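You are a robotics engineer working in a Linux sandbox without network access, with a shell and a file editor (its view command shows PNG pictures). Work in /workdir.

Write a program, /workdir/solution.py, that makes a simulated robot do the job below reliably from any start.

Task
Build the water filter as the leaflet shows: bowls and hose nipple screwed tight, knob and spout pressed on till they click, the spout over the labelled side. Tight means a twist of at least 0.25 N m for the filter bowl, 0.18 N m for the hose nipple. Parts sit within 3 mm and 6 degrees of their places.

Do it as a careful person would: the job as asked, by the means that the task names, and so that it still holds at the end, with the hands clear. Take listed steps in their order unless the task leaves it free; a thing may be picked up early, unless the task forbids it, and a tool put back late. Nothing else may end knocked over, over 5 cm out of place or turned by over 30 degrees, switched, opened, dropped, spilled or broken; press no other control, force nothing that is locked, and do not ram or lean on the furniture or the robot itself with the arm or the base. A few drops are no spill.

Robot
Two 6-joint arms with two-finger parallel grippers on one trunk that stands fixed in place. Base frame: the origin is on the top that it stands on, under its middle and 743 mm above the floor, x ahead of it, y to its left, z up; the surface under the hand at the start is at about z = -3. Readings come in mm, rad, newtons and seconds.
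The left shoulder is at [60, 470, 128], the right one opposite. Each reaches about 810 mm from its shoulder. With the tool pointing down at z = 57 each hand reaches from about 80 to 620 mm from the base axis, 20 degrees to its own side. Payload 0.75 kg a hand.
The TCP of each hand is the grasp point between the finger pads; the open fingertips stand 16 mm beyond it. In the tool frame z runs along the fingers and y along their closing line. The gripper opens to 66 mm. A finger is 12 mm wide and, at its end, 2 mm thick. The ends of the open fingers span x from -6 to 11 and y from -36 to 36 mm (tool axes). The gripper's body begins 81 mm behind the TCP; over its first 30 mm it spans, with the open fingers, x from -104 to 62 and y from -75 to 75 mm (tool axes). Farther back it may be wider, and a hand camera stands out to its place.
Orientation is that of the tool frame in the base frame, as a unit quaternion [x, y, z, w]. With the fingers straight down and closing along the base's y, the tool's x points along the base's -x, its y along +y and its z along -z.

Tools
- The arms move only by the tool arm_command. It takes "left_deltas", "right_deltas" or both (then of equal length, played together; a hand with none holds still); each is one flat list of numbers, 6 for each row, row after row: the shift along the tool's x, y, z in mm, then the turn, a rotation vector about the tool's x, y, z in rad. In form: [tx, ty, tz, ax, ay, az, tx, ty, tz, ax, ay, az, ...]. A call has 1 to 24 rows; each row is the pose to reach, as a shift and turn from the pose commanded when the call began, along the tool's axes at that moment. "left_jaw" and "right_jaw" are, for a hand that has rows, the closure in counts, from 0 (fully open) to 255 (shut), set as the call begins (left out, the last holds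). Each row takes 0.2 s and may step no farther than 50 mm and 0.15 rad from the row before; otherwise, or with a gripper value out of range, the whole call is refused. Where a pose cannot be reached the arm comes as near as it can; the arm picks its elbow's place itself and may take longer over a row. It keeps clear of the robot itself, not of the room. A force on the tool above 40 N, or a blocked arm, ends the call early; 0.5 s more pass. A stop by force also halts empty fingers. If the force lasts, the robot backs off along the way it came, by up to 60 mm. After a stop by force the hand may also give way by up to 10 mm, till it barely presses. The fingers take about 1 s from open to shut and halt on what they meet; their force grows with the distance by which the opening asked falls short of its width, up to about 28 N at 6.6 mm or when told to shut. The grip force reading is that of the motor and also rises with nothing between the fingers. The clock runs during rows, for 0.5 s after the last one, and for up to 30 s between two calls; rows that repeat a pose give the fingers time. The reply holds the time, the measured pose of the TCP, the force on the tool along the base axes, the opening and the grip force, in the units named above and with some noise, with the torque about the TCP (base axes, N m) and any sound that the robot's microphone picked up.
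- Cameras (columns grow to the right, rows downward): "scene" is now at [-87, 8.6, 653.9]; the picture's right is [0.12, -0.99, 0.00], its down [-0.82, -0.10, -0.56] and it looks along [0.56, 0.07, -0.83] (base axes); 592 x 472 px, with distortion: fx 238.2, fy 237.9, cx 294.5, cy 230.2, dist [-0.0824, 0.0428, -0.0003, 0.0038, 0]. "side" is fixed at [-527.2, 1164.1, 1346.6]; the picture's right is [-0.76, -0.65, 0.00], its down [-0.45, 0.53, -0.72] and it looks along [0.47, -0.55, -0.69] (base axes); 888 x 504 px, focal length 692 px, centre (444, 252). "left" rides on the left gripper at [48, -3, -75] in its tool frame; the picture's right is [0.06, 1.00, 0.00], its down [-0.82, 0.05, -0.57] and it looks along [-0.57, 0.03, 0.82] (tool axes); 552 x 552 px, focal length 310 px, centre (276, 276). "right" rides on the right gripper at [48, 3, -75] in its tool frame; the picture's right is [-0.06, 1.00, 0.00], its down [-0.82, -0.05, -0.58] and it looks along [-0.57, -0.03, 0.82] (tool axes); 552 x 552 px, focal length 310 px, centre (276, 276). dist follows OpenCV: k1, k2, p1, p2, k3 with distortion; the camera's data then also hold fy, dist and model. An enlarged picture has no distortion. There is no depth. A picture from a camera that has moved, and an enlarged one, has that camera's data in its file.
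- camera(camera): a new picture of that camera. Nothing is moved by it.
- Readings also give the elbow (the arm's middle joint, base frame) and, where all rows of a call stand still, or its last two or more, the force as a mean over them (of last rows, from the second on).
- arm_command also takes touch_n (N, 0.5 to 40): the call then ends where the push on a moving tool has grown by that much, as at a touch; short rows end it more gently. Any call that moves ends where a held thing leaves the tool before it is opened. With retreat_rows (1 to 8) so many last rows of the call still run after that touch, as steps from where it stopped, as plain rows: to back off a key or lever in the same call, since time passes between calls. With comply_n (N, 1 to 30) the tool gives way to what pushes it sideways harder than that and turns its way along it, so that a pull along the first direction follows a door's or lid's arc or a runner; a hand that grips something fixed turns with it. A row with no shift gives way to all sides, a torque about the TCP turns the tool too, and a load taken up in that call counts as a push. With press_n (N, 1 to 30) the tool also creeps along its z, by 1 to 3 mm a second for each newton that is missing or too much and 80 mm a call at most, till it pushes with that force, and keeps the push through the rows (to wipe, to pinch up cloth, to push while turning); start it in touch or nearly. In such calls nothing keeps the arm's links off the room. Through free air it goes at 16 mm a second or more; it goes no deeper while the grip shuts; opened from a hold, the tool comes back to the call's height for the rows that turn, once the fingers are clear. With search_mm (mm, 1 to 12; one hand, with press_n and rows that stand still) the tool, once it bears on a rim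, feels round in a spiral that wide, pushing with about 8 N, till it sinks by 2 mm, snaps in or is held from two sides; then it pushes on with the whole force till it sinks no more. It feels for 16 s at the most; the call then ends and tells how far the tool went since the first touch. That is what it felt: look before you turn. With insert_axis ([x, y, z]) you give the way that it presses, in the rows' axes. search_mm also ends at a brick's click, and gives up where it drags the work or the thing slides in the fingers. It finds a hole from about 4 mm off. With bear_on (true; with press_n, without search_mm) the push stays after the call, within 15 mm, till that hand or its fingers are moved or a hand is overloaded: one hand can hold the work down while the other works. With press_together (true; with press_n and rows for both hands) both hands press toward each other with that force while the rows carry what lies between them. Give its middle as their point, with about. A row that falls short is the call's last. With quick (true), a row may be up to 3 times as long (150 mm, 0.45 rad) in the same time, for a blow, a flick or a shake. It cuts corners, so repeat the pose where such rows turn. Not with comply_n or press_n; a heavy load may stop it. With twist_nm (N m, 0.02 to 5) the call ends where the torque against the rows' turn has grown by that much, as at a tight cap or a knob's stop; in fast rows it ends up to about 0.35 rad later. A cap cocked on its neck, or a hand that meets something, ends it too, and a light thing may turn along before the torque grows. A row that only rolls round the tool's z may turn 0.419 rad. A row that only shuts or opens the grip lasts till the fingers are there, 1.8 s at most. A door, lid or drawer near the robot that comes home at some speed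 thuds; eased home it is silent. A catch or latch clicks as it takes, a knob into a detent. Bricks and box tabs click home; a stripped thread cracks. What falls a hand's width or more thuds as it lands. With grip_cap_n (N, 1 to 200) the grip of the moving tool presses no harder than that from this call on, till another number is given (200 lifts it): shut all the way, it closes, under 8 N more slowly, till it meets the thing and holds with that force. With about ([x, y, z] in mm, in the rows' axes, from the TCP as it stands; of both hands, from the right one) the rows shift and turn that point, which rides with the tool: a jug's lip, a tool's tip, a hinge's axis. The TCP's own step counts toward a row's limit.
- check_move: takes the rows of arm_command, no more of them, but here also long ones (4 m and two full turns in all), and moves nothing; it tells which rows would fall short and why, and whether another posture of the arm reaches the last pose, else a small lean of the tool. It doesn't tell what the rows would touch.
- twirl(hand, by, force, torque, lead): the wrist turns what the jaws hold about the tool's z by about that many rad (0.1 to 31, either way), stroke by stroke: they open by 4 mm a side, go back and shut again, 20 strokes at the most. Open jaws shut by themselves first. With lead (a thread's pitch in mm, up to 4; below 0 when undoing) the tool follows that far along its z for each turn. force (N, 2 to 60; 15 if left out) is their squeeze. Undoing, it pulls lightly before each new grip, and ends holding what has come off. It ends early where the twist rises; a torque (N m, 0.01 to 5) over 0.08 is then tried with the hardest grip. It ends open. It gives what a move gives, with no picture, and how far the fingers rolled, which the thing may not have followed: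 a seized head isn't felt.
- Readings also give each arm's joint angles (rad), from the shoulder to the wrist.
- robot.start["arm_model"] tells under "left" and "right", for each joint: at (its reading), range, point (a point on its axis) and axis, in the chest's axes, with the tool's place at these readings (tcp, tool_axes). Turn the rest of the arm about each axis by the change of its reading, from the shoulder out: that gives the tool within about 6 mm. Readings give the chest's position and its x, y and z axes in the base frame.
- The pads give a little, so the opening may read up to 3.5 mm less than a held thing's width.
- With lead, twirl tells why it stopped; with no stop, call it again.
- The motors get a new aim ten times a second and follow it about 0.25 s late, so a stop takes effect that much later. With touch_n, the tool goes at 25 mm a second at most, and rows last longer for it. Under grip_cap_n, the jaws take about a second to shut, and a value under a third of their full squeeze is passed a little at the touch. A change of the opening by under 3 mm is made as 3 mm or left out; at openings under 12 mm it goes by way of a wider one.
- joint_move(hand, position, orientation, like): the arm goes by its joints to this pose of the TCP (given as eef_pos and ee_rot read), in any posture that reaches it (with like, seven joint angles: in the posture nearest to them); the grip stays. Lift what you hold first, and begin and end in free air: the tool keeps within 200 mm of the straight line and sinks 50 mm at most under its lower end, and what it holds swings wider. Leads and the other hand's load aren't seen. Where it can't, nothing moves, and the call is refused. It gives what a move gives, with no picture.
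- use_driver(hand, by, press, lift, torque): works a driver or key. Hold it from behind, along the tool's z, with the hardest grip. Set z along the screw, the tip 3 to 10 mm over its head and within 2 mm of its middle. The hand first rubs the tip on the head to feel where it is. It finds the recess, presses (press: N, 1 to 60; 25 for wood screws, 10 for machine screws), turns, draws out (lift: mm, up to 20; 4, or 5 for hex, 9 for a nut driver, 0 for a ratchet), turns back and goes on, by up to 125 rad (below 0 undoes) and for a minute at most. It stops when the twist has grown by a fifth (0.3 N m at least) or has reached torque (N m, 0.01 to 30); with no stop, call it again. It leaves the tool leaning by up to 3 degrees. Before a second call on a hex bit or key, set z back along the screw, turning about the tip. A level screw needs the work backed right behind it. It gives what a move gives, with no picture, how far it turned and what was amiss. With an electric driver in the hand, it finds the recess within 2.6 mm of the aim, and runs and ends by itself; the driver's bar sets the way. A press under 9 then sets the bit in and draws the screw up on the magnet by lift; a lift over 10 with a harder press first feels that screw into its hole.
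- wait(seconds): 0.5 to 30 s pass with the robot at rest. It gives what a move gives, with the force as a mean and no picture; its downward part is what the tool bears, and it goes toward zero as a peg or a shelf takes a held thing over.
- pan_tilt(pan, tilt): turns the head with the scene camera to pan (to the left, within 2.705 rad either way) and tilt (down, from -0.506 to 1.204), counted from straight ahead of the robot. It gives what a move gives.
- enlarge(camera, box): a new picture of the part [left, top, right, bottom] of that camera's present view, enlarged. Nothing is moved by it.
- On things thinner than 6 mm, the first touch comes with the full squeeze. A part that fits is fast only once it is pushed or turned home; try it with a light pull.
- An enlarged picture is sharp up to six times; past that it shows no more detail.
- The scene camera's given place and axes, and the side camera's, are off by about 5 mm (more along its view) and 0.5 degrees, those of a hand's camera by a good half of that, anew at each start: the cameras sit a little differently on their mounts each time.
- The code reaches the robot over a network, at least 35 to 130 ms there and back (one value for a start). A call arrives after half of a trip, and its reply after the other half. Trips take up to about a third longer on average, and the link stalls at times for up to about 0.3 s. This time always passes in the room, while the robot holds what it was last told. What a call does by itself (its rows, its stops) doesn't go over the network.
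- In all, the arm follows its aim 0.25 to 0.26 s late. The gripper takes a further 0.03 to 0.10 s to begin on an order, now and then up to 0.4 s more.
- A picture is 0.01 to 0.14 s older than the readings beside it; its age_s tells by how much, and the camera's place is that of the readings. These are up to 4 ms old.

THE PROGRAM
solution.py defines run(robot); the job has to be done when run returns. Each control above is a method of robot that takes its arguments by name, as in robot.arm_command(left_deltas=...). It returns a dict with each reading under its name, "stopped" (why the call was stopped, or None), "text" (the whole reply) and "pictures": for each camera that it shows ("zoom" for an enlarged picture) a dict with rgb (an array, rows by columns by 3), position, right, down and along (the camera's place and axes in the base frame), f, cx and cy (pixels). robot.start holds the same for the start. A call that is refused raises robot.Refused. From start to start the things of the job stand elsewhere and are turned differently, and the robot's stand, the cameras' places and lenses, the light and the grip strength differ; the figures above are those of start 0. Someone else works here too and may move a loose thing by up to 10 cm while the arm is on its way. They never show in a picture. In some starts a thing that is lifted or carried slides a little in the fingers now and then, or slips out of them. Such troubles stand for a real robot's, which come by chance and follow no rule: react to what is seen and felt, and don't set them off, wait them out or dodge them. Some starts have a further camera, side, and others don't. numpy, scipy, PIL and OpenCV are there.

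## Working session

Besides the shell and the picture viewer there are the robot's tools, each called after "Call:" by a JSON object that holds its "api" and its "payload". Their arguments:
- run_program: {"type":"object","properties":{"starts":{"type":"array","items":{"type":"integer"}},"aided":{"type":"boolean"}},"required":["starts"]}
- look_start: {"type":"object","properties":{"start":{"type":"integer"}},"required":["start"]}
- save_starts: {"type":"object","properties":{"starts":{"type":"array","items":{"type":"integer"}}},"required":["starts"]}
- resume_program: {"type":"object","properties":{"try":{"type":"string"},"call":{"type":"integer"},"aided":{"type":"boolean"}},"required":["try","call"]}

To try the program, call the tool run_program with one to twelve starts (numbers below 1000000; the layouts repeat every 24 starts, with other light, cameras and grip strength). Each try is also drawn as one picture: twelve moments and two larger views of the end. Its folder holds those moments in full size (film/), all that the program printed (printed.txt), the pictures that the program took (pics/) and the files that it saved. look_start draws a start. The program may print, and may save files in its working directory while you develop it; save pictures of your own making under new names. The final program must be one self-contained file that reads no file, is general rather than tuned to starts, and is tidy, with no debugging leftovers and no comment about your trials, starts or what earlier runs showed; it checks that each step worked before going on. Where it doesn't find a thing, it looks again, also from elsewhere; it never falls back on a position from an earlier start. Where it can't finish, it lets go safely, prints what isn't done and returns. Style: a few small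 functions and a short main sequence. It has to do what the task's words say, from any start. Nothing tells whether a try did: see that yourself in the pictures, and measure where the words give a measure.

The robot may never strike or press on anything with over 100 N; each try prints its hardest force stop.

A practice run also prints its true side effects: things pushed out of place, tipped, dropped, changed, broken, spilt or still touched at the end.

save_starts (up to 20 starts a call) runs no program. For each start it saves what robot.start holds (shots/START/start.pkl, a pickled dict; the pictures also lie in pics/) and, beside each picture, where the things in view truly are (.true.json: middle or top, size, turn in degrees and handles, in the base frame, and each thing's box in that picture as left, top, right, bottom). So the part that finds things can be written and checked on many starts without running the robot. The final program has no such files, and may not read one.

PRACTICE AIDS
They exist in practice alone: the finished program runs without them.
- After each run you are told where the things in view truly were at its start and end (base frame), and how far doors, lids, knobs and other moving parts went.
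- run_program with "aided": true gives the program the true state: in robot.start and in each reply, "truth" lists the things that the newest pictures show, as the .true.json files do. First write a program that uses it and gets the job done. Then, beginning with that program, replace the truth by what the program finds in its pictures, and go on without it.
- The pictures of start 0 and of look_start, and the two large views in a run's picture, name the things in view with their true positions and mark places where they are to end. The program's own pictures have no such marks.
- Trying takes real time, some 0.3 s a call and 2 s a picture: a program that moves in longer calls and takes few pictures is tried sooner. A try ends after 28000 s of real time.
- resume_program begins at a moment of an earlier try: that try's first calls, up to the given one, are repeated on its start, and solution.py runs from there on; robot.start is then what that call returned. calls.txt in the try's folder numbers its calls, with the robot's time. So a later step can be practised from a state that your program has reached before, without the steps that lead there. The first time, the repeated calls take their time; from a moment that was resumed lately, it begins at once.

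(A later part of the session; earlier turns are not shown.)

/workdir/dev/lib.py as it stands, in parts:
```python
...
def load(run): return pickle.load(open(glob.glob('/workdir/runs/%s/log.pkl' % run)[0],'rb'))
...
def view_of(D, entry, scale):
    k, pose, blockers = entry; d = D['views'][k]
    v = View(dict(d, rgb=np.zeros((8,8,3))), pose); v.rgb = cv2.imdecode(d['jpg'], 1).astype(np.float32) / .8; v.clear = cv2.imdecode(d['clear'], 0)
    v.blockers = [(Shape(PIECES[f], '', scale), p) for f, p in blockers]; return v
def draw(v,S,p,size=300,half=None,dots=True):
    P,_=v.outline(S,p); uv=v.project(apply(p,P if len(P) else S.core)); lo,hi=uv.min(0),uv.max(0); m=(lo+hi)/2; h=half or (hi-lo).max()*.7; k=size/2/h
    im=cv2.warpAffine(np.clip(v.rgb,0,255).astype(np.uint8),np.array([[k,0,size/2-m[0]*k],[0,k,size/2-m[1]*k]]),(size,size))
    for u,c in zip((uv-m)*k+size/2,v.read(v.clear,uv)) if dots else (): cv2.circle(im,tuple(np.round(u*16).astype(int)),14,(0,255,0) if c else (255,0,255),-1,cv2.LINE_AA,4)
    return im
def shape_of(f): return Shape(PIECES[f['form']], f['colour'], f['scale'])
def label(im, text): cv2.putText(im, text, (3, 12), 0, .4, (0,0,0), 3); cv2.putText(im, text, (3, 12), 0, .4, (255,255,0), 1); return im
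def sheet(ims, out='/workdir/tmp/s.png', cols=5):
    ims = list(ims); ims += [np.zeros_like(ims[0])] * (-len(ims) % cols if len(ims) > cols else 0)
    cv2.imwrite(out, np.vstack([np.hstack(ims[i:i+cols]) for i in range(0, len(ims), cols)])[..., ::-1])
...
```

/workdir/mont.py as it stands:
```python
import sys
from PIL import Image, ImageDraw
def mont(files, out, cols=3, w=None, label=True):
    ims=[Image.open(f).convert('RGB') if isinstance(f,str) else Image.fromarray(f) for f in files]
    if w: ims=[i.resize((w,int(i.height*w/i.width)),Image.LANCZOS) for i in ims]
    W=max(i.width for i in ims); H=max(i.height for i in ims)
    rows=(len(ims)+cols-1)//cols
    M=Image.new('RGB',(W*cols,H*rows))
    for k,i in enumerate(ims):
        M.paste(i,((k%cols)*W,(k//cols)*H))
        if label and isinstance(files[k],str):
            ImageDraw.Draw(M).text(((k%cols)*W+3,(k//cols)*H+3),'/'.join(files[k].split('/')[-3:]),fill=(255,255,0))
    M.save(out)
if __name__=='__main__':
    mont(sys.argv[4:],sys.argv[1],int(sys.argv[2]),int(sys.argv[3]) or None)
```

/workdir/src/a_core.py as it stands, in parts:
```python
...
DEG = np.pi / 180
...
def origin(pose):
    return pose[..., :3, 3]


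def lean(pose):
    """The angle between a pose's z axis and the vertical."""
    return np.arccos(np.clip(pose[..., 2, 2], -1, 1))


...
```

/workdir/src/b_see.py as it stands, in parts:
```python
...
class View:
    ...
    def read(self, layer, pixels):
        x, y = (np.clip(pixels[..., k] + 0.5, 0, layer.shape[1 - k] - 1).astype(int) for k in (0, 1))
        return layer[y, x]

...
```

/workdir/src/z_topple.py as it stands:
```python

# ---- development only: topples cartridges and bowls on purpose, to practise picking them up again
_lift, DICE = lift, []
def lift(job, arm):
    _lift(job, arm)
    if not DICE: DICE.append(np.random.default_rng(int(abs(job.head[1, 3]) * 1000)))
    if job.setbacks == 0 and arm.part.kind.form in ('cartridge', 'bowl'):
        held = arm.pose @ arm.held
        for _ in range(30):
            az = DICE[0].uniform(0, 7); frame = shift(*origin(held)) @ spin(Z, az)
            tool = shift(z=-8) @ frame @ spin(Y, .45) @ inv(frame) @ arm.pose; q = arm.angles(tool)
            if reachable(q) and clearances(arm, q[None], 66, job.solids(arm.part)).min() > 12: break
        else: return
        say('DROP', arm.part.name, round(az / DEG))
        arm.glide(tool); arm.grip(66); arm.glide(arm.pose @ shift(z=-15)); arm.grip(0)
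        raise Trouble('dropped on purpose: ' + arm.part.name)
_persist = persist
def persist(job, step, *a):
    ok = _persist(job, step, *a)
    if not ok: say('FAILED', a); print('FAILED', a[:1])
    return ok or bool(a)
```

View /workdir/runs/029_start162/film.png

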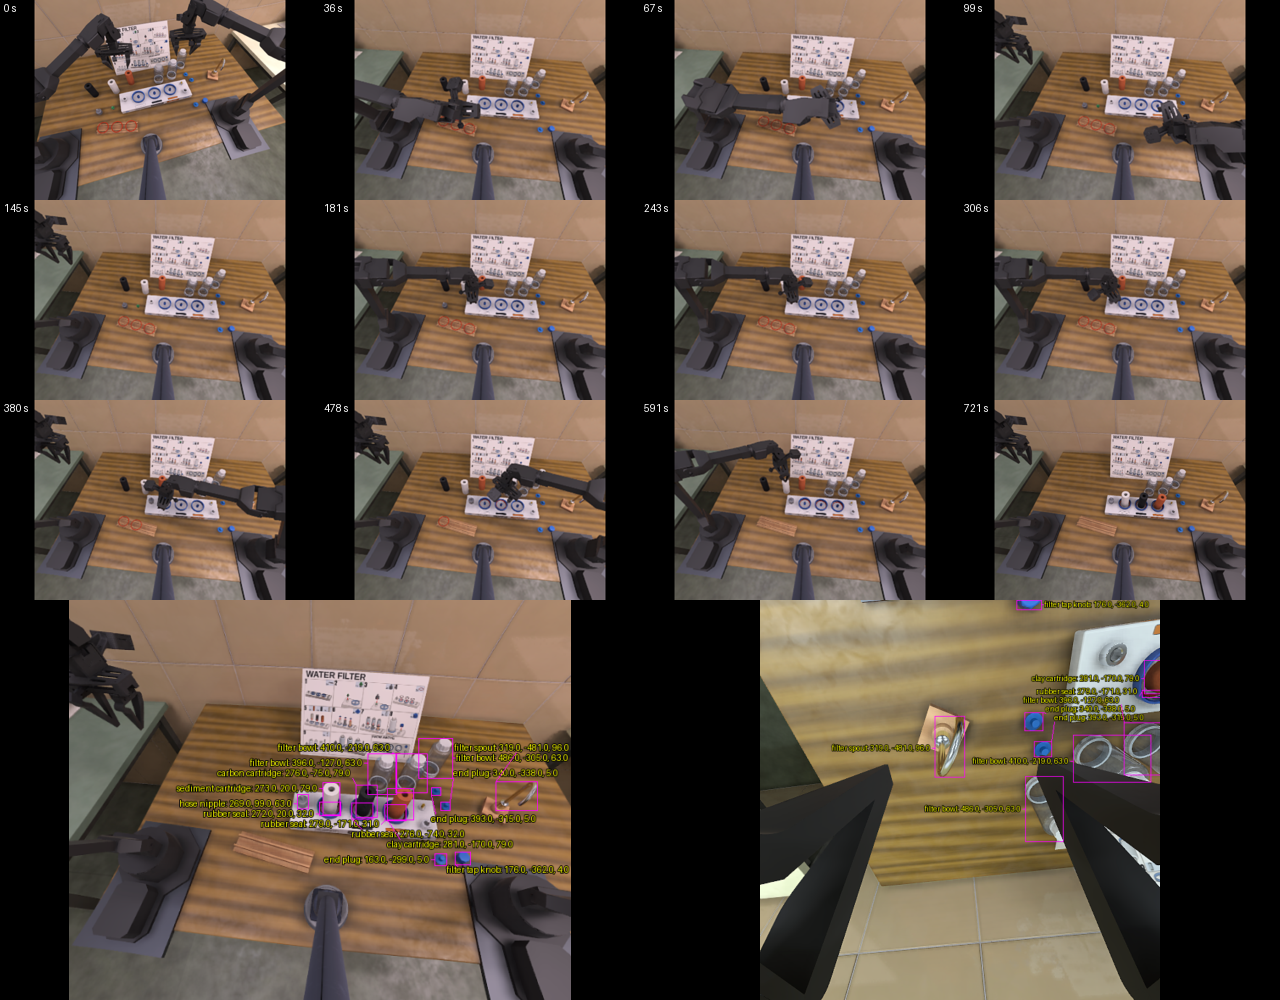

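Call:
{"api": "run_program", "payload": {"starts": [144,146,147,149,154,157,158,163]}}

```text
start 144: the program ran to its end; ended at 1564 s after 1041 calls; force stops 0; side effects: none; picture: runs/030_start144/film.png
truly, at the start (base frame, mm): rubber seal middle [242.0, 575.0, 16.0], turned -91.0 degrees; sediment cartridge middle [477.0, 290.0, 50.0], turned -60.0 degrees; end plug middle [95.0, -93.0, 11.0], turned -56.0 degrees; rubber seal middle [241.0, 495.0, 16.0], turned -91.0 degrees; carbon cartridge middle [475.0, 401.0, 50.0], turned -105.0 degrees; end plug middle [423.0, -52.0, 11.0], turned -90.0 degrees; rubber seal middle [239.0, 414.0, 16.0], turned -91.0 degrees; clay cartridge middle [412.0, 197.0, 50.0], turned -95.0 degrees; end plug middle [290.0, -177.0, 11.0], turned -107.0 degrees; inlet sieve middle [418.0, 310.0, 12.0], turned -73.0 degrees; filter bowl middle [416.0, 57.0, 72.0], turned -60.0 degrees; filter bowl middle [510.0, -7.0, 72.0], turned -99.0 degrees; filter bowl middle [425.0, -155.0, 72.0], turned -55.0 degrees; hose nipple middle [345.0, 463.0, 21.0], turned -108.0 degrees; filter tap knob middle [119.0, -180.0, 9.0], turned -65.0 degrees; filter spout middle [307.0, -303.0, 107.0], turned -87.0 degrees
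truly, at the end (base frame, mm): rubber seal middle [304.0, 204.0, 38.0], turned 40.0 degrees; sediment cartridge middle [306.0, 204.0, 89.0], turned 129.0 degrees; end plug middle [305.0, 204.0, 145.0], turned -16.0 degrees; rubber seal middle [292.0, 4.0, 38.0], turned -155.0 degrees; carbon cartridge middle [299.0, 104.0, 89.0], turned -152.0 degrees; end plug middle [291.0, 3.0, 144.0], turned -4.0 degrees; rubber seal middle [298.0, 105.0, 38.0], turned -155.0 degrees; clay cartridge middle [291.0, 3.0, 89.0], turned -112.0 degrees; end plug middle [299.0, 105.0, 145.0], turned -34.0 degrees; inlet sieve middle [311.0, 286.0, 56.0], turned -78.0 degrees; filter bowl middle [305.0, 204.0, 114.0], turned 50.0 degrees; filter bowl middle [292.0, 3.0, 114.0], turned 155.0 degrees; filter bowl middle [299.0, 104.0, 114.0], turned -139.0 degrees; hose nipple middle [311.0, 287.0, 71.0], turned -134.0 degrees; filter tap knob middle [313.0, -86.0, 57.0], turned -174.0 degrees; filter spout middle [220.0, -80.0, 127.0], turned -94.0 degrees
Setback: the nipple is not where it was.
Setback: dropped on purpose: sediment cartridge.
Setback: dropped on purpose: carbon cartridge.
Setback: dropped on purpose: clay cartridge.
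Setback: dropped on purpose: bowl.
Setback: dropped on purpose: bowl.
Setback: dropped on purpose: bowl.
The filter is built.
real 2615 s, cpu 394, 216 MB

start 146: the program ran to its end; ended at 2678 s after 1154 calls; force stops 0; side effects: none; picture: runs/030_start146/film.png
truly, at the start (base frame, mm): rubber seal middle [151.0, 343.0, 9.0], turned -62.0 degrees; sediment cartridge middle [403.0, 149.0, 41.0], turned -92.0 degrees; end plug middle [119.0, -352.0, 4.0], turned -120.0 degrees; rubber seal middle [185.0, 279.0, 9.0], turned -62.0 degrees; carbon cartridge middle [396.0, 238.0, 41.0], turned -92.0 degrees; end plug middle [204.0, -365.0, 4.0], turned -105.0 degrees; rubber seal middle [219.0, 215.0, 9.0], turned -62.0 degrees; clay cartridge middle [393.0, -13.0, 41.0], turned -86.0 degrees; end plug middle [395.0, -277.0, 4.0], turned -83.0 degrees; inlet sieve middle [364.0, 96.0, 5.0], turned -93.0 degrees; filter bowl middle [471.0, -164.0, 61.0], turned -76.0 degrees; filter bowl middle [481.0, -270.0, 61.0], turned -101.0 degrees; filter bowl middle [448.0, -369.0, 61.0], turned -83.0 degrees; hose nipple middle [332.0, 251.0, 14.0], turned -80.0 degrees; filter tap knob middle [270.0, -449.0, 3.0], turned -120.0 degrees; filter spout middle [257.0, -550.0, 93.0], turned -65.0 degrees
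truly, at the end (base frame, mm): rubber seal middle [279.0, -174.0, 31.0], turned -168.0 degrees; sediment cartridge middle [280.0, 12.0, 76.0], turned -113.0 degrees; end plug middle [278.0, -174.0, 130.0], turned -151.0 degrees; rubber seal middle [278.0, -82.0, 30.0], turned -170.0 degrees; carbon cartridge middle [279.0, -81.0, 76.0], turned 1.0 degrees; end plug middle [280.0, 11.0, 128.0], turned 164.0 degrees; rubber seal middle [280.0, 12.0, 29.0], turned -170.0 degrees; clay cartridge middle [278.0, -174.0, 76.0], turned -90.0 degrees; end plug middle [279.0, -81.0, 128.0], turned 21.0 degrees; inlet sieve middle [281.0, 89.0, 46.0], turned 40.0 degrees; filter bowl middle [546.0, -120.0, 23.0], turned -89.0 degrees; filter bowl middle [440.0, -180.0, 23.0], turned 51.0 degrees; filter bowl middle [280.0, 12.0, 100.0], turned -157.0 degrees; hose nipple middle [281.0, 89.0, 60.0], turned 0.0 degrees; filter tap knob middle [302.0, -254.0, 47.0], turned -76.0 degrees; filter spout middle [217.0, -253.0, 111.0], turned -92.0 degrees
Setback: dropped on purpose: sediment cartridge.
Setback: dropped on purpose: carbon cartridge.
Setback: dropped on purpose: clay cartridge.
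Setback: dropped on purpose: bowl.
Setback: dropped on purpose: bowl.
Setback: the bowl is not where it was.
Setback: no bowl is in sight.
Setback: no bowl is in sight.
Setback: no bowl is in sight.
FAILED ('bowl',)
Setback: no bowl is in sight.
Setback: no bowl is in sight.
Setback: no bowl is in sight.
Setback: the bowl is not where it was.
Setback: the bowl is not where it was.
FAILED ('bowl',)
The filter is built.
real 4291 s, cpu 1621, 227 MB

start 147: the program ran to its end; ended at 1702 s after 1081 calls; force stops 0; side effects: none; picture: runs/030_start147/film.png
truly, at the start (base frame, mm): rubber seal middle [196.0, 560.0, 18.0], turned -76.0 degrees; sediment cartridge middle [423.0, 387.0, 51.0], turned -93.0 degrees; end plug middle [103.0, -75.0, 12.0], turned -71.0 degrees; rubber seal middle [213.0, 492.0, 18.0], turned -76.0 degrees; carbon cartridge middle [415.0, 459.0, 51.0], turned -85.0 degrees; end plug middle [203.0, -160.0, 12.0], turned -102.0 degrees; rubber seal middle [230.0, 423.0, 18.0], turned -76.0 degrees; clay cartridge middle [398.0, 150.0, 51.0], turned -119.0 degrees; end plug middle [291.0, -197.0, 12.0], turned -97.0 degrees; inlet sieve middle [295.0, 365.0, 13.0], turned -88.0 degrees; filter bowl middle [400.0, -20.0, 72.0], turned -87.0 degrees; filter bowl middle [432.0, -125.0, 72.0], turned -97.0 degrees; filter bowl middle [447.0, -216.0, 72.0], turned -103.0 degrees; hose nipple middle [322.0, 449.0, 22.0], turned -62.0 degrees; filter tap knob middle [208.0, -226.0, 10.0], turned -65.0 degrees; filter spout middle [381.0, -302.0, 106.0], turned -127.0 degrees
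truly, at the end (base frame, mm): rubber seal middle [287.0, 202.0, 38.0], turned -139.0 degrees; sediment cartridge middle [288.0, 202.0, 88.0], turned -166.0 degrees; end plug middle [288.0, 201.0, 145.0], turned -100.0 degrees; rubber seal middle [278.0, 4.0, 38.0], turned -155.0 degrees; carbon cartridge middle [283.0, 104.0, 88.0], turned -148.0 degrees; end plug middle [283.0, 103.0, 144.0], turned -75.0 degrees; rubber seal middle [282.0, 104.0, 38.0], turned -162.0 degrees; clay cartridge middle [279.0, 4.0, 88.0], turned -151.0 degrees; end plug middle [278.0, 5.0, 144.0], turned -40.0 degrees; inlet sieve middle [292.0, 283.0, 57.0], turned -92.0 degrees; filter bowl middle [288.0, 202.0, 113.0], turned 146.0 degrees; filter bowl middle [278.0, 5.0, 113.0], turned -38.0 degrees; filter bowl middle [283.0, 104.0, 113.0], turned -5.0 degrees; hose nipple middle [292.0, 283.0, 71.0], turned -148.0 degrees; filter tap knob middle [300.0, -81.0, 57.0], turned -173.0 degrees; filter spout middle [210.0, -75.0, 125.0], turned -97.0 degrees
Setback: dropped on purpose: sediment cartridge.
Setback: dropped on purpose: carbon cartridge.
Setback: dropped on purpose: clay cartridge.
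Setback: the plug is not where it was.
Setback: dropped on purpose: bowl.
Setback: dropped on purpose: bowl.
Setback: dropped on purpose: bowl.
Setback: the fingers do not get round the bowl.
Setback: the fingers do not get round the bowl.
Setback: the bowl is not where it was.
The filter is built.
real 2958 s, cpu 578, 221 MB

start 149: the program ran to its end; ended at 1633 s after 1035 calls; force stops 0; side effects: none; picture: runs/030_start149/film.png
truly, at the start (base frame, mm): rubber seal middle [208.0, 581.0, 15.0], turned -93.0 degrees; sediment cartridge middle [404.0, 409.0, 45.0], turned -94.0 degrees; end plug middle [149.0, 26.0, 9.0], turned -112.0 degrees; rubber seal middle [205.0, 506.0, 15.0], turned -93.0 degrees; carbon cartridge middle [421.0, 491.0, 45.0], turned -101.0 degrees; end plug middle [236.0, -157.0, 9.0], turned -98.0 degrees; rubber seal middle [201.0, 431.0, 15.0], turned -93.0 degrees; clay cartridge middle [408.0, 276.0, 45.0], turned -70.0 degrees; end plug middle [281.0, -88.0, 9.0], turned -94.0 degrees; inlet sieve middle [394.0, 356.0, 10.0], turned -79.0 degrees; filter bowl middle [384.0, 133.0, 64.0], turned -93.0 degrees; filter bowl middle [425.0, -22.0, 64.0], turned -116.0 degrees; filter bowl middle [516.0, -32.0, 64.0], turned -86.0 degrees; hose nipple middle [354.0, 501.0, 18.0], turned -66.0 degrees; filter tap knob middle [296.0, -163.0, 7.0], turned -53.0 degrees; filter spout middle [289.0, -279.0, 96.0], turned -62.0 degrees
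truly, at the end (base frame, mm): rubber seal middle [266.0, 248.0, 33.0], turned 28.0 degrees; sediment cartridge middle [265.0, 248.0, 79.0], turned -121.0 degrees; end plug middle [264.0, 248.0, 131.0], turned -81.0 degrees; rubber seal middle [269.0, 64.0, 33.0], turned 179.0 degrees; carbon cartridge middle [266.0, 157.0, 79.0], turned -165.0 degrees; end plug middle [268.0, 66.0, 131.0], turned -142.0 degrees; rubber seal middle [266.0, 156.0, 33.0], turned -153.0 degrees; clay cartridge middle [268.0, 66.0, 79.0], turned -102.0 degrees; end plug middle [266.0, 157.0, 130.0], turned -65.0 degrees; inlet sieve middle [264.0, 323.0, 50.0], turned -3.0 degrees; filter bowl middle [267.0, 157.0, 103.0], turned 162.0 degrees; filter bowl middle [265.0, 248.0, 103.0], turned -173.0 degrees; filter bowl middle [268.0, 65.0, 103.0], turned 99.0 degrees; hose nipple middle [264.0, 323.0, 64.0], turned 54.0 degrees; filter tap knob middle [293.0, -14.0, 51.0], turned -128.0 degrees; filter spout middle [209.0, -15.0, 114.0], turned -90.0 degrees
Setback: the seal is not where it was.
Setback: dropped on purpose: sediment cartridge.
Setback: dropped on purpose: carbon cartridge.
Setback: dropped on purpose: clay cartridge.
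Setback: dropped on purpose: bowl.
Setback: dropped on purpose: bowl.
Setback: dropped on purpose: bowl.
The filter is built.
real 2516 s, cpu 360, 222 MB

start 154: the program ran to its end; ended at 1778 s after 1088 calls; force stops 0; side effects: none; picture: runs/030_start154/film.png
truly, at the start (base frame, mm): rubber seal middle [273.0, 530.0, 11.0], turned -101.0 degrees; sediment cartridge middle [433.0, 330.0, 46.0], turned -106.0 degrees; end plug middle [143.0, -60.0, 7.0], turned -104.0 degrees; rubber seal middle [258.0, 454.0, 11.0], turned -101.0 degrees; carbon cartridge middle [488.0, 393.0, 46.0], turned -104.0 degrees; end plug middle [275.0, -188.0, 7.0], turned -116.0 degrees; rubber seal middle [244.0, 379.0, 11.0], turned -101.0 degrees; clay cartridge middle [437.0, 245.0, 46.0], turned -120.0 degrees; end plug middle [378.0, -194.0, 7.0], turned -78.0 degrees; inlet sieve middle [356.0, 365.0, 8.0], turned -125.0 degrees; filter bowl middle [433.0, 74.0, 68.0], turned -95.0 degrees; filter bowl middle [422.0, -112.0, 68.0], turned -102.0 degrees; filter bowl middle [461.0, -222.0, 68.0], turned -96.0 degrees; hose nipple middle [355.0, 467.0, 17.0], turned -79.0 degrees; filter tap knob middle [139.0, -149.0, 5.0], turned -113.0 degrees; filter spout middle [397.0, -374.0, 103.0], turned -78.0 degrees
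truly, at the end (base frame, mm): rubber seal middle [300.0, -13.0, 34.0], turned -165.0 degrees; sediment cartridge middle [317.0, 188.0, 84.0], turned 159.0 degrees; end plug middle [317.0, 188.0, 140.0], turned -79.0 degrees; rubber seal middle [310.0, 89.0, 34.0], turned -152.0 degrees; carbon cartridge middle [309.0, 89.0, 84.0], turned -154.0 degrees; end plug middle [309.0, 89.0, 140.0], turned 133.0 degrees; rubber seal middle [317.0, 188.0, 34.0], turned -137.0 degrees; clay cartridge middle [300.0, -12.0, 84.0], turned -95.0 degrees; end plug middle [300.0, -12.0, 140.0], turned 22.0 degrees; inlet sieve middle [325.0, 270.0, 52.0], turned -146.0 degrees; filter bowl middle [475.0, -268.0, 26.0], turned -71.0 degrees; filter bowl middle [317.0, 188.0, 110.0], turned -82.0 degrees; filter bowl middle [309.0, 88.0, 110.0], turned -9.0 degrees; hose nipple middle [325.0, 270.0, 67.0], turned 144.0 degrees; filter tap knob middle [319.0, -100.0, 53.0], turned -118.0 degrees; filter spout middle [228.0, -92.0, 122.0], turned -96.0 degrees
Setback: dropped on purpose: sediment cartridge.
Setback: no sediment cartridge is in sight.
Setback: dropped on purpose: carbon cartridge.
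Setback: the left arm was stopped: stopped in row 6 (left hand): the held thing left the tool; the commanded pose is now the measured one.
Setback: dropped on purpose: clay cartridge.
Setback: dropped on purpose: bowl.
Setback: dropped on purpose: bowl.
Setback: dropped on purpose: bowl.
Setback: no bowl is within reach.
Setback: no bowl is within reach.
Setback: no bowl is within reach.
Setback: no bowl is within reach.
FAILED ('bowl',)
The filter is built.
real 3026 s, cpu 652, 222 MB

start 157: the program ran to its end; ended at 1753 s after 1119 calls; force stops 0; side effects: none; picture: runs/030_start157/film.png
truly, at the start (base frame, mm): rubber seal middle [295.0, 490.0, 11.0], turned -101.0 degrees; sediment cartridge middle [460.0, 319.0, 38.0], turned -127.0 degrees; end plug middle [90.0, -117.0, 3.0], turned -128.0 degrees; rubber seal middle [282.0, 422.0, 11.0], turned -101.0 degrees; carbon cartridge middle [481.0, 403.0, 38.0], turned -78.0 degrees; end plug middle [156.0, -100.0, 3.0], turned -110.0 degrees; rubber seal middle [269.0, 354.0, 11.0], turned -101.0 degrees; clay cartridge middle [447.0, 137.0, 38.0], turned -85.0 degrees; end plug middle [325.0, -228.0, 3.0], turned -105.0 degrees; inlet sieve middle [447.0, 252.0, 4.0], turned -95.0 degrees; filter bowl middle [396.0, -43.0, 56.0], turned -91.0 degrees; filter bowl middle [506.0, -132.0, 56.0], turned -108.0 degrees; filter bowl middle [423.0, -276.0, 56.0], turned -87.0 degrees; hose nipple middle [392.0, 433.0, 12.0], turned -109.0 degrees; filter tap knob middle [340.0, -293.0, 2.0], turned -101.0 degrees; filter spout middle [331.0, -373.0, 87.0], turned -85.0 degrees
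truly, at the end (base frame, mm): rubber seal middle [297.0, 3.0, 27.0], turned 163.0 degrees; sediment cartridge middle [306.0, 180.0, 71.0], turned 39.0 degrees; end plug middle [300.0, 92.0, 120.0], turned -87.0 degrees; rubber seal middle [301.0, 91.0, 27.0], turned -152.0 degrees; carbon cartridge middle [301.0, 91.0, 71.0], turned -75.0 degrees; end plug middle [305.0, 180.0, 120.0], turned -72.0 degrees; rubber seal middle [306.0, 180.0, 27.0], turned -152.0 degrees; clay cartridge middle [295.0, 3.0, 71.0], turned -114.0 degrees; end plug middle [295.0, 3.0, 120.0], turned -168.0 degrees; inlet sieve middle [310.0, 252.0, 43.0], turned -56.0 degrees; filter bowl middle [305.0, 179.0, 93.0], turned -133.0 degrees; filter bowl middle [296.0, 3.0, 93.0], turned 76.0 degrees; filter bowl middle [301.0, 91.0, 93.0], turned 34.0 degrees; hose nipple middle [309.0, 252.0, 56.0], turned 86.0 degrees; filter tap knob middle [315.0, -74.0, 43.0], turned -166.0 degrees; filter spout middle [234.0, -69.0, 104.0], turned -95.0 degrees
Setback: dropped on purpose: sediment cartridge.
Setback: the left arm was stopped: stopped in row 6 (left hand): the held thing left the tool; the commanded pose is now the measured one.
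Setback: dropped on purpose: carbon cartridge.
Setback: dropped on purpose: clay cartridge.
Setback: dropped on purpose: bowl.
Setback: the bowl is not where it was.
Setback: dropped on purpose: bowl.
Setback: the bowl is not where it was.
Setback: the bowl is not where it was.
The filter is built.
real 3006 s, cpu 576, 222 MB

start 158: the program ran to its end; ended at 2554 s after 1371 calls; force stops 0; side effects: none; picture: runs/030_start158/film.png
truly, at the start (base frame, mm): rubber seal middle [196.0, 450.0, 9.0], turned -94.0 degrees; sediment cartridge middle [471.0, 229.0, 43.0], turned -89.0 degrees; end plug middle [203.0, -277.0, 4.0], turned -89.0 degrees; rubber seal middle [191.0, 376.0, 9.0], turned -94.0 degrees; carbon cartridge middle [404.0, 377.0, 43.0], turned -101.0 degrees; end plug middle [441.0, -124.0, 4.0], turned -82.0 degrees; rubber seal middle [186.0, 303.0, 9.0], turned -94.0 degrees; clay cartridge middle [405.0, 175.0, 43.0], turned -65.0 degrees; end plug middle [400.0, -299.0, 4.0], turned -73.0 degrees; inlet sieve middle [284.0, 302.0, 5.0], turned -115.0 degrees; filter bowl middle [442.0, -38.0, 64.0], turned -75.0 degrees; filter bowl middle [459.0, -197.0, 64.0], turned -97.0 degrees; filter bowl middle [528.0, -299.0, 64.0], turned -120.0 degrees; hose nipple middle [473.0, 288.0, 14.0], turned -58.0 degrees; filter tap knob middle [285.0, -379.0, 3.0], turned -75.0 degrees; filter spout middle [412.0, -407.0, 99.0], turned -95.0 degrees
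truly, at the end (base frame, mm): rubber seal middle [308.0, -101.0, 31.0], turned -15.0 degrees; sediment cartridge middle [302.0, 98.0, 81.0], turned 16.0 degrees; end plug middle [302.0, 98.0, 137.0], turned -177.0 degrees; rubber seal middle [304.0, -1.0, 31.0], turned -170.0 degrees; carbon cartridge middle [305.0, -3.0, 81.0], turned 109.0 degrees; end plug middle [306.0, -100.0, 136.0], turned 25.0 degrees; rubber seal middle [301.0, 98.0, 31.0], turned -156.0 degrees; clay cartridge middle [307.0, -101.0, 81.0], turned -61.0 degrees; end plug middle [304.0, -3.0, 136.0], turned -115.0 degrees; inlet sieve middle [300.0, 179.0, 49.0], turned -129.0 degrees; filter bowl middle [305.0, -2.0, 106.0], turned 135.0 degrees; filter bowl middle [302.0, 98.0, 106.0], turned 112.0 degrees; filter bowl middle [307.0, -101.0, 106.0], turned -88.0 degrees; hose nipple middle [300.0, 179.0, 64.0], turned 110.0 degrees; filter tap knob middle [335.0, -187.0, 50.0], turned -58.0 degrees; filter spout middle [244.0, -188.0, 119.0], turned -90.0 degrees
Setback: dropped on purpose: sediment cartridge.
Setback: dropped on purpose: carbon cartridge.
Setback: the carbon cartridge is not where it was.
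Setback: dropped on purpose: clay cartridge.
Setback: dropped on purpose: bowl.
Setback: dropped on purpose: bowl.
Setback: dropped on purpose: bowl.
Setback: the fingers do not get round the bowl.
Setback: the fingers do not get round the bowl.
Setback: the bowl has shifted in the hand.
Setback: dropped on purpose: bowl.
The filter is built.
real 4008 s, cpu 999, 226 MB

start 163: the program ran to its end; ended at 1615 s after 972 calls; force stops 0; side effects: none; picture: runs/030_start163/film.png
truly, at the start (base frame, mm): rubber seal middle [263.0, 449.0, 15.0], turned -121.0 degrees; sediment cartridge middle [423.0, 186.0, 49.0], turned -128.0 degrees; end plug middle [165.0, -144.0, 9.0], turned -105.0 degrees; rubber seal middle [223.0, 382.0, 15.0], turned -121.0 degrees; carbon cartridge middle [506.0, 315.0, 49.0], turned -107.0 degrees; end plug middle [176.0, -264.0, 9.0], turned -113.0 degrees; rubber seal middle [183.0, 316.0, 15.0], turned -121.0 degrees; clay cartridge middle [484.0, 49.0, 49.0], turned -120.0 degrees; end plug middle [251.0, -315.0, 9.0], turned -117.0 degrees; inlet sieve middle [378.0, 122.0, 11.0], turned -122.0 degrees; filter bowl middle [423.0, -62.0, 70.0], turned -116.0 degrees; filter bowl middle [426.0, -229.0, 70.0], turned -100.0 degrees; filter bowl middle [391.0, -324.0, 70.0], turned -94.0 degrees; hose nipple middle [378.0, 340.0, 19.0], turned -90.0 degrees; filter tap knob middle [117.0, -269.0, 8.0], turned -82.0 degrees; filter spout middle [321.0, -404.0, 105.0], turned -122.0 degrees
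truly, at the end (base frame, mm): rubber seal middle [283.0, 94.0, 36.0], turned -163.0 degrees; sediment cartridge middle [282.0, 94.0, 87.0], turned -63.0 degrees; end plug middle [282.0, 94.0, 142.0], turned -123.0 degrees; rubber seal middle [277.0, -6.0, 36.0], turned -156.0 degrees; carbon cartridge middle [277.0, -6.0, 87.0], turned -49.0 degrees; end plug middle [277.0, -6.0, 142.0], turned 170.0 degrees; rubber seal middle [269.0, -103.0, 36.0], turned 175.0 degrees; clay cartridge middle [270.0, -106.0, 87.0], turned 70.0 degrees; end plug middle [270.0, -105.0, 142.0], turned -105.0 degrees; inlet sieve middle [288.0, 176.0, 55.0], turned 159.0 degrees; filter bowl middle [276.0, -6.0, 112.0], turned 165.0 degrees; filter bowl middle [283.0, 94.0, 112.0], turned -156.0 degrees; filter bowl middle [270.0, -105.0, 112.0], turned -22.0 degrees; hose nipple middle [288.0, 176.0, 70.0], turned -179.0 degrees; filter tap knob middle [291.0, -193.0, 55.0], turned 173.0 degrees; filter spout middle [199.0, -187.0, 124.0], turned -93.0 degrees
Setback: dropped on purpose: sediment cartridge.
Setback: dropped on purpose: carbon cartridge.
Setback: dropped on purpose: clay cartridge.
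Setback: dropped on purpose: bowl.
Setback: dropped on purpose: bowl.
Setback: the left arm was stopped: stopped in row 6 (left hand): the held thing left the tool; the commanded pose is now the measured one.
Setback: dropped on purpose: bowl.
The filter is built.
real 2893 s, cpu 572, 216 MB
```

```bash
cd /workdir
for s in 144 146 147 149 154 157 158 163; do echo "== $s"; ./lg 030_start$s 'take (sed|car|clay|bowl).*lean [1-9]|FAILED' 120; done
```

```text
== 144
[325 489s] take sediment cartridge left [472.1 261.9 19.1] lean 90 cost 3.2 tilt 1.50
[614 872s] take bowl left [412.4 60.6 18.5] lean 35 cost 1.2 tilt 0.45
[837 1259s] take bowl right [513.5 -71.4 28.5] lean 89 cost 3.1 tilt -1.35
[865 1292s] take bowl right [513. -5.3 26.5] lean 90 cost 3.6 tilt -1.35
== 146
[413 651s] take carbon cartridge left [377. 245.6 18.8] lean 93 cost 4.0 tilt -0.75
[792 1287s] take bowl right [468.1 -209.7 26.3] lean 90 cost 2.9 tilt 1.20
[912 1903s] FAILED ('bowl', (0, 0))
[1029 2367s] take bowl right [429.3 -188.5 13.3] lean 40 cost 2.5 tilt 0.75
[1062 2538s] take bowl right [204.8 -102.4 26.6] lean 81 cost 2.1 tilt 0.45
[1067 2579s] FAILED ('bowl', (0, -101))
== 147
[280 451s] take sediment cartridge left [397.3 401.3 18.6] lean 90 cost 3.0 tilt -0.75
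[589 876s] take bowl left [409.3 -18.4 29. ] lean 90 cost 2.4 tilt 0.75
[800 1251s] take bowl left [437. -128.6 28.4] lean 90 cost 6.6 tilt -1.80
[833 1297s] take bowl right [490.4 -283.1 27.8] lean 90 cost 3.5 tilt 1.95
[857 1351s] take bowl right [489.2 -279.7 30.8] lean 91 cost 3.4 tilt 1.95
[874 1380s] take bowl right [501.6 -308. 39. ] lean 95 cost 3.5 tilt 1.80
[887 1404s] take bowl right [508.7 -330.4 26.2] lean 90 cost 4.4 tilt 1.65
== 149
[717 1094s] take bowl left [464.2 177. 24.6] lean 90 cost 2.4 tilt 0.75
[807 1278s] take bowl left [511.2 -25.4 24.9] lean 89 cost 3.1 tilt -1.20
[838 1314s] take bowl left [520.2 -26.4 24.4] lean 90 cost 3.1 tilt -1.20
== 154
[359 631s] take sediment cartridge left [441.9 599.8 16.9] lean 90 cost 2.6 tilt -0.75
[503 833s] take clay cartridge left [452. 232.5 14.3] lean 90 cost 7.4 tilt -1.50
[818 1308s] take bowl right [460.6 -234.1 27. ] lean 90 cost 1.9 tilt 0.75
[915 1480s] take bowl right [491.4 -33. 24.1] lean 80 cost 3.2 tilt -1.35
[998 1653s] FAILED ('bowl', (0, -101))
== 157
[385 586s] take sediment cartridge left [461.4 296.4 15.1] lean 90 cost 4.0 tilt 1.65
[441 698s] take carbon cartridge left [493. 407. 13.1] lean 90 cost 3.1 tilt -0.75
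[668 984s] take bowl left [399.3 -37.7 23.8] lean 90 cost 2.3 tilt -0.60
[689 1035s] take bowl left [403.1 -40. 23. ] lean 90 cost 2.8 tilt -0.75
[897 1408s] take bowl right [503.9 -135.4 24.4] lean 89 cost 2.5 tilt -0.45
[921 1437s] take bowl right [506.1 -136.7 22.9] lean 90 cost 2.6 tilt -0.45
[938 1479s] take bowl right [505.5 -136.6 23.6] lean 89 cost 3.2 tilt 0.75
== 158
[349 553s] take sediment cartridge left [451.7 256. 12.2] lean 92 cost 4.6 tilt -2.10
[376 621s] take sediment cartridge left [161.3 29.5 19.8] lean 90 cost 2.9 tilt 0.75
[443 706s] take carbon cartridge left [423.9 378.4 13.1] lean 90 cost 9.2 tilt 1.50
[456 747s] take carbon cartridge left [508.2 381.7 16.4] lean 91 cost 2.6 tilt -0.60
[644 1055s] take bowl right [461.5 -167.6 24.2] lean 64 cost 2.2 tilt 0.30
[920 1676s] take bowl right [535.6 -293.1 27.4] lean 90 cost 3.9 tilt 2.10
[976 1910s] take bowl right [534.6 -292.8 30.3] lean 90 cost 4.3 tilt 2.10
[1006 1947s] take bowl left [395.5 336.2 28.3] lean 90 cost 4.0 tilt 1.65
[1162 2236s] take bowl right [503.1 -281.9 30.6] lean 90 cost 5.1 tilt 1.95
[1191 2270s] take bowl right [481.4 -285.9 27.4] lean 90 cost 4.0 tilt 1.95
== 163
[272 434s] take sediment cartridge left [398.6 208. 21.3] lean 91 cost 2.9 tilt 0.90
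[333 538s] take carbon cartridge left [498.2 312.8 14.5] lean 90 cost 3.5 tilt -0.60
[395 640s] take clay cartridge left [473.3 60.9 15.4] lean 90 cost 4.5 tilt -1.35
[660 1049s] take bowl left [365.2 38.6 27.2] lean 90 cost 1.9 tilt 0.75
[692 1159s] take bowl left [366.1 35.5 27.8] lean 90 cost 2.1 tilt 0.75
[779 1316s] take bowl right [395.6 -327.7 28.2] lean 90 cost 3.0 tilt 1.50
[806 1349s] take bowl right [382.9 -320. 28.7] lean 90 cost 2.9 tilt 1.35
```

```bash
cd /workdir && ./lg 030_start146 '.' 200 | awk '/STEP 11/,/STEP 14/' | grep -E 'STEP|TROUBLE|STOCK|take|DROP|see' | head -70; cat dev/lib.py
```

```text
[612 919s] === STEP 11 bowl
[612 919s] take bowl right [461.2 -162.1 -4.6] lean 0 cost 0.7 tilt 0.45
[614 923s] see check_place bowl r score 0.71 0.71 moved [-1.1 0.5 -0.2] tilt [0.2 -0.1] head [208.9 -89.1 -39.5] gap 55.2
[616 925s] see check_place bowl r score 0.69 0.69 moved [-0.5 -0.1 -0.1] tilt [0.2 -0.2] head [208.4 -89.2 -39.6] gap 55.2
[620 930s] see check_place bowl r score 0.73 0.74 moved [-0.1 0.3 0. ] tilt [0.2 -0.1] head [208.3 -88.8 -39.6] gap 35.0
[621 932s] DROP bowl 4
[625 938s] TROUBLE dropped on purpose: bowl ['lift', 'move', 'bring', 'fit', 'persist', 'run']
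[637 944s] STOCK 8 [('bowl', array([465.8, -169.9, 24.6]), 90)]
[637 944s] take bowl right [437.3 -367.3 -4.6] lean 0 cost 1.1 tilt 0.45
[639 977s] see check_place bowl r score 0.69 0.70 moved [-1.5 1.6 -0.1] tilt [0.2 -0.2] head [185.1 -310.9 -39.4] gap 55.5
[641 980s] see check_place bowl r score 0.69 0.71 moved [-0.3 0.2 -0.2] tilt [0.2 -0.3] head [184.8 -310.7 -39.6] gap 55.5
[647 986s] see check_place bowl r score 0.69 0.69 moved [0.4 -0.2 -0. ] tilt [0.2 -0.3] head [185.2 -310.9 -39.6] gap 35.0
[651 994s] see put bowl r score 0.60 0.62 0.66 0.65 moved [0.3 1.4 -0.3] tilt [-0.1 -0.4] head [1.9 100.4 136.4] gap 35.0
[661 1003s] see put bowl r score 0.60 0.61 0.64 0.64 moved [-0.2 -0.3 -0.6] tilt [-0. 0.2] head [0.2 100.4 129.7] gap 35.0
[668 1011s] see put bowl r score 0.57 0.57 0.59 0.60 moved [0.3 0. 0.4] tilt [-0.2 -0.1] head [-0.3 101.5 27.9] gap 35.0
[686 1028s] see inspect bowl r score 0.59 0.59 moved [0.5 -0.1 -0.2] tilt [0.2 0.1] head [0.5 100.9 10.1] gap 56.1
[723 1107s] see inspect bowl l score 0.60 0.61 moved [0.5 0. -0.2] tilt [0.2 0.3] head [0.5 101. 3.1] gap 55.5
[734 1120s] see inspect bowl l score 0.64 0.61 moved [0.8 -0.2 -0.4] tilt [-0.1 0.1] head [0.9 100.8 2.9] gap 55.8
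[734 1120s] === STEP 12 bowl
[734 1120s] take bowl right [470.4 -267.8 -4.6] lean 0 cost 0.1 tilt 0.15
[738 1129s] see check_place bowl r score 0.51 0.53 moved [-1.2 1.1 -0.1] tilt [0.2 -0.1] head [219.9 -203.6 -39.4] gap 56.1
[740 1131s] see check_place bowl r score 0.56 0.55 moved [-0.2 0.3 -0. ] tilt [0.2 -0.1] head [219.7 -203.3 -39.4] gap 56.1
[747 1139s] see check_place bowl r score 0.51 0.53 moved [0.5 1. -0.1] tilt [0.2 -0.1] head [220.2 -202.2 -39.5] gap 35.3
[748 1141s] DROP bowl 133
[752 1147s] TROUBLE dropped on purpose: bowl ['lift', 'move', 'bring', 'fit', 'persist', 'run']
[764 1152s] STOCK 8 [('bowl', 'LOST')]
[766 1186s] STOCK 1 [('bowl', 'LOST'), ('bowl', array([468.1, -209.7, 26.3]), 90)]
[769 1201s] STOCK 1 [('bowl', 'LOST')]
[771 1208s] STOCK 1 [('bowl', 'LOST')]
[773 1211s] STOCK 1 [('bowl', 'LOST')]
[776 1216s] STOCK 1 [('bowl', 'LOST')]
[778 1227s] STOCK 1 [('bowl', 'LOST')]
[780 1232s] STOCK 1 [('bowl', 'LOST')]
[783 1242s] STOCK 1 [('bowl', 'LOST')]
[785 1254s] STOCK 1 [('bowl', 'LOST')]
[787 1265s] STOCK 1 [('bowl', 'LOST')]
[790 1271s] STOCK 1 [('bowl', 'LOST')]
[792 1287s] STOCK 1 [('bowl', 'LOST')]
[792 1287s] take bowl right [468.1 -209.7 26.3] lean 90 cost 2.9 tilt 1.20
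[794 1291s] see check_place bowl r score 0.00 0.00 moved [0. 0. 0.] tilt [44.1 -36.6] head [218.1 -141.7 -5.7] gap 44.6
[794 1291s] TROUBLE the bowl is not where it was ['check_place', 'grasp', 'move', 'bring', 'fit', 'persist']
[805 1296s] STOCK 8 [('bowl', 'LOST'), ('bowl', 'LOST')]
[807 1330s] STOCK 1 [('bowl', 'LOST'), ('bowl', 'LOST')]
[810 1352s] STOCK 1 [('bowl', 'LOST'), ('bowl', 'LOST')]
[812 1385s] STOCK 1 [('bowl', 'LOST'), ('bowl', 'LOST')]
[814 1388s] STOCK 1 [('bowl', 'LOST'), ('bowl', 'LOST')]
[817 1395s] STOCK 1 [('bowl', 'LOST'), ('bowl', 'LOST')]
[819 1410s] STOCK 1 [('bowl', 'LOST'), ('bowl', 'LOST')]
[821 1418s] STOCK 1 [('bowl', 'LOST'), ('bowl', 'LOST')]
[824 1438s] STOCK 1 [('bowl', 'LOST'), ('bowl', 'LOST')]
[826 1450s] STOCK 1 [('bowl', 'LOST'), ('bowl', 'LOST')]
[828 1453s] STOCK 1 [('bowl', 'LOST'), ('bowl', 'LOST')]
[832 1462s] STOCK 1 [('bowl', 'LOST'), ('bowl', 'LOST'), ('knob', array([259.3, -445.9, -4.6]), 0)]
[834 1484s] STOCK 1 [('bowl', 'LOST'), ('bowl', 'LOST')]
[834 1484s] TROUBLE no bowl is in sight ['bring', 'fit', 'persist', 'run', '<module>', '_run_code']
[845 1490s] STOCK 8 [('bowl', 'LOST'), ('bowl', 'LOST')]
[847 1524s] STOCK 1 [('bowl', 'LOST'), ('bowl', 'LOST')]
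[850 1546s] STOCK 1 [('bowl', 'LOST'), ('bowl', 'LOST')]
[852 1561s] STOCK 1 [('bowl', 'LOST'), ('bowl', 'LOST')]
[854 1565s] STOCK 1 [('bowl', 'LOST'), ('bowl', 'LOST')]
[857 1572s] STOCK 1 [('bowl', 'LOST'), ('bowl', 'LOST')]
[859 1586s] STOCK 1 [('bowl', 'LOST'), ('bowl', 'LOST')]
[861 1596s] STOCK 1 [('bowl', 'LOST'), ('bowl', 'LOST')]
[864 1623s] STOCK 1 [('bowl', 'LOST'), ('bowl', 'LOST')]
[866 1640s] STOCK 1 [('bowl', 'LOST'), ('bowl', 'LOST')]
[868 1643s] STOCK 1 [('bowl', 'LOST'), ('bowl', 'LOST')]
[871 1648s] STOCK 1 [('bowl', 'LOST'), ('bowl', 'LOST')]
[873 1681s] STOCK 1 [('bowl', 'LOST'), ('bowl', 'LOST')]
[873 1681s] TROUBLE no bowl is in sight ['bring', 'fit', 'persist', 'run', '<module>', '_run_code']
[884 1690s] STOCK 8 [('bowl', 'LOST'), ('bowl', 'LOST')]
import os; os.environ['OMP_NUM_THREADS']='1'; os.environ['OPENBLAS_NUM_THREADS']='1'
import pickle, sys, re, glob, time, numpy as np
sys.path.insert(0,'/workdir')
for _f in sorted(glob.glob('/workdir/src/[a-w]_*.py')): exec(compile(open(_f).read(), _f, 'exec'))
np.set_printoptions(precision=2, suppress=True, linewidth=200)
from mont import mont
class FakeRobot:
    class Refused(Exception): pass
    start = pickle.load(open('/workdir/shots/0/start.pkl','rb'))
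def restore(job, st):
    job.head, job.scale, job.rack, job.stand, job.scene_pose = (st[k] for k in ('head','scale','rack','stand','scene_pose'))
    job.leaflet = Solid(**st['leaflet']) if 'leaflet' in st else Solid(shift(570, job.head[1, 3] + 100, job.table) @ LEAFLET_LEAN @ shift(154), 10, -150, 10, (154, 215))
    for a,e,b,g in zip(job.arms, st['errors'], st['brackets'], st['gains']): a.errors, a.bracket, a.camera.gain = e, b, g
    for p,(pose,fitted) in zip(job.parts, st['parts']): p.pose, p.fitted, p.lost = pose, fitted, pose is None
    return job
def load(run): return pickle.load(open(glob.glob('/workdir/runs/%s/log.pkl' % run)[0],'rb'))
def sub(path, old, new):
    path = glob.glob('/workdir/src/%s*.py' % path)[0]
    s = open(path).read(); assert s.count(old) == 1, (path, old, s.count(old)); open(path, 'w').write(s.replace(old, new))
def view_of(D, entry, scale):
    k, pose, blockers = entry; d = D['views'][k]
    v = View(dict(d, rgb=np.zeros((8,8,3))), pose); v.rgb = cv2.imdecode(d['jpg'], 1).astype(np.float32) / .8; v.clear = cv2.imdecode(d['clear'], 0)
    v.blockers = [(Shape(PIECES[f], '', scale), p) for f, p in blockers]; return v
def draw(v,S,p,size=300,half=None,dots=True):
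    P,_=v.outline(S,p); uv=v.project(apply(p,P if len(P) else S.core)); lo,hi=uv.min(0),uv.max(0); m=(lo+hi)/2; h=half or (hi-lo).max()*.7; k=size/2/h
    im=cv2.warpAffine(np.clip(v.rgb,0,255).astype(np.uint8),np.array([[k,0,size/2-m[0]*k],[0,k,size/2-m[1]*k]]),(size,size))
    for u,c in zip((uv-m)*k+size/2,v.read(v.clear,uv)) if dots else (): cv2.circle(im,tuple(np.round(u*16).astype(int)),14,(0,255,0) if c else (255,0,255),-1,cv2.LINE_AA,4)
    return im
def shape_of(f): return Shape(PIECES[f['form']], f['colour'], f['scale'])
def label(im, text): cv2.putText(im, text, (3, 12), 0, .4, (0,0,0), 3); cv2.putText(im, text, (3, 12), 0, .4, (255,255,0), 1); return im
def sheet(ims, out='/workdir/tmp/s.png', cols=5):
    ims = list(ims); ims += [np.zeros_like(ims[0])] * (-len(ims) % cols if len(ims) > cols else 0)
    cv2.imwrite(out, np.vstack([np.hstack(ims[i:i+cols]) for i in range(0, len(ims), cols)])[..., ::-1])
TN = {'sieve':'sieve','nipple':'nipple','seal':'seal','cartridge':'cartridge','plug':'plug','bowl':'bowl','knob':'knob','spout':'spout'}
HT = {k.form: k.height for k in KINDS.values()}
def chosen(D):
    out = []
    for n in sorted({f['n'] for f in D['fits'] if 'best_fit' in f['by']}):
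        f = max((f for f in D['fits'] if f['n'] == n and 'best_fit' in f['by']), key=lambda f: (f.get('chosen', 0), f.get('score', 0)))
        f['what'] = next(b for b in f['by'][f['by'].index('best_fit') + 1:] if b not in ('examine', 'check_place', '<genexpr>', '<listcomp>')); f['first'] = next(g for g in D['fits'] if g['n'] == n and 'best_fit' in g['by'])
        c = next(c for c in D['calls'] if c['n'] == n); f['mid'] = origin(f['pose'] @ shift(z=HT[f['form']] * f['scale'] / 2))
        T = [t for t in c['r'].get('truth') or [] if f['form'] in t['name']]
        f['truth'] = min(T, key=lambda t: norm(t['centre'] - f['mid'])) if T else None
        out.append(f)
    return out
def true_frame(F):
    A = np.array([f['mid'] for f in F if f['truth'] and f['what'] != 'check_hold' and f['form'] != 'spout']); B = np.array([f['truth']['centre'] for f in F if f['truth'] and f['what'] != 'check_hold' and f['form'] != 'spout'])
    c = A.mean(0); x = solve(lambda x: (apply(shift(*c) @ to_pose(x * [20,20,20,.004,.004,.01]) @ shift(*-c), B) - A).ravel() / .5, np.zeros(6), 100, 3)
    x = solve(lambda x: (apply(shift(*c) @ to_pose(x * [20,20,20,.004,.004,.01]) @ shift(*-c), B) - A).ravel() / .5, x, 2, 5)
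    return shift(*c) @ to_pose(x * [20,20,20,.004,.004,.01]) @ shift(*-c)
```

```bash
cd /workdir && cat > tmp/v.py <<'E'
exec(open('/workdir/dev/lib.py').read())
run, a, b = sys.argv[1], int(sys.argv[2]), int(sys.argv[3])
pat = sys.argv[4] if len(sys.argv) > 4 else 'fallen'
D = load(run)
F = [f for f in D['fits'] if a <= f['n'] <= b and pat in f['by']]
F = sorted(F, key=lambda f: -f.get('score', 0))[:15]
ims = []
for f in sorted(F, key=lambda f: f['n']):
    v = view_of(D, f['views'][0], f['scale'])
    ims.append(label(draw(v, shape_of(f), f['pose']), '%d %.2f sh%.2f l%.0f %s' % (f['n'], f.get('score', 0), f['share'], lean(f['pose']) / DEG, np.round(origin(f['pose'])))))
sheet(ims)
E
python tmp/v.py 030_start146 760 834
```

```text
(no output)
```

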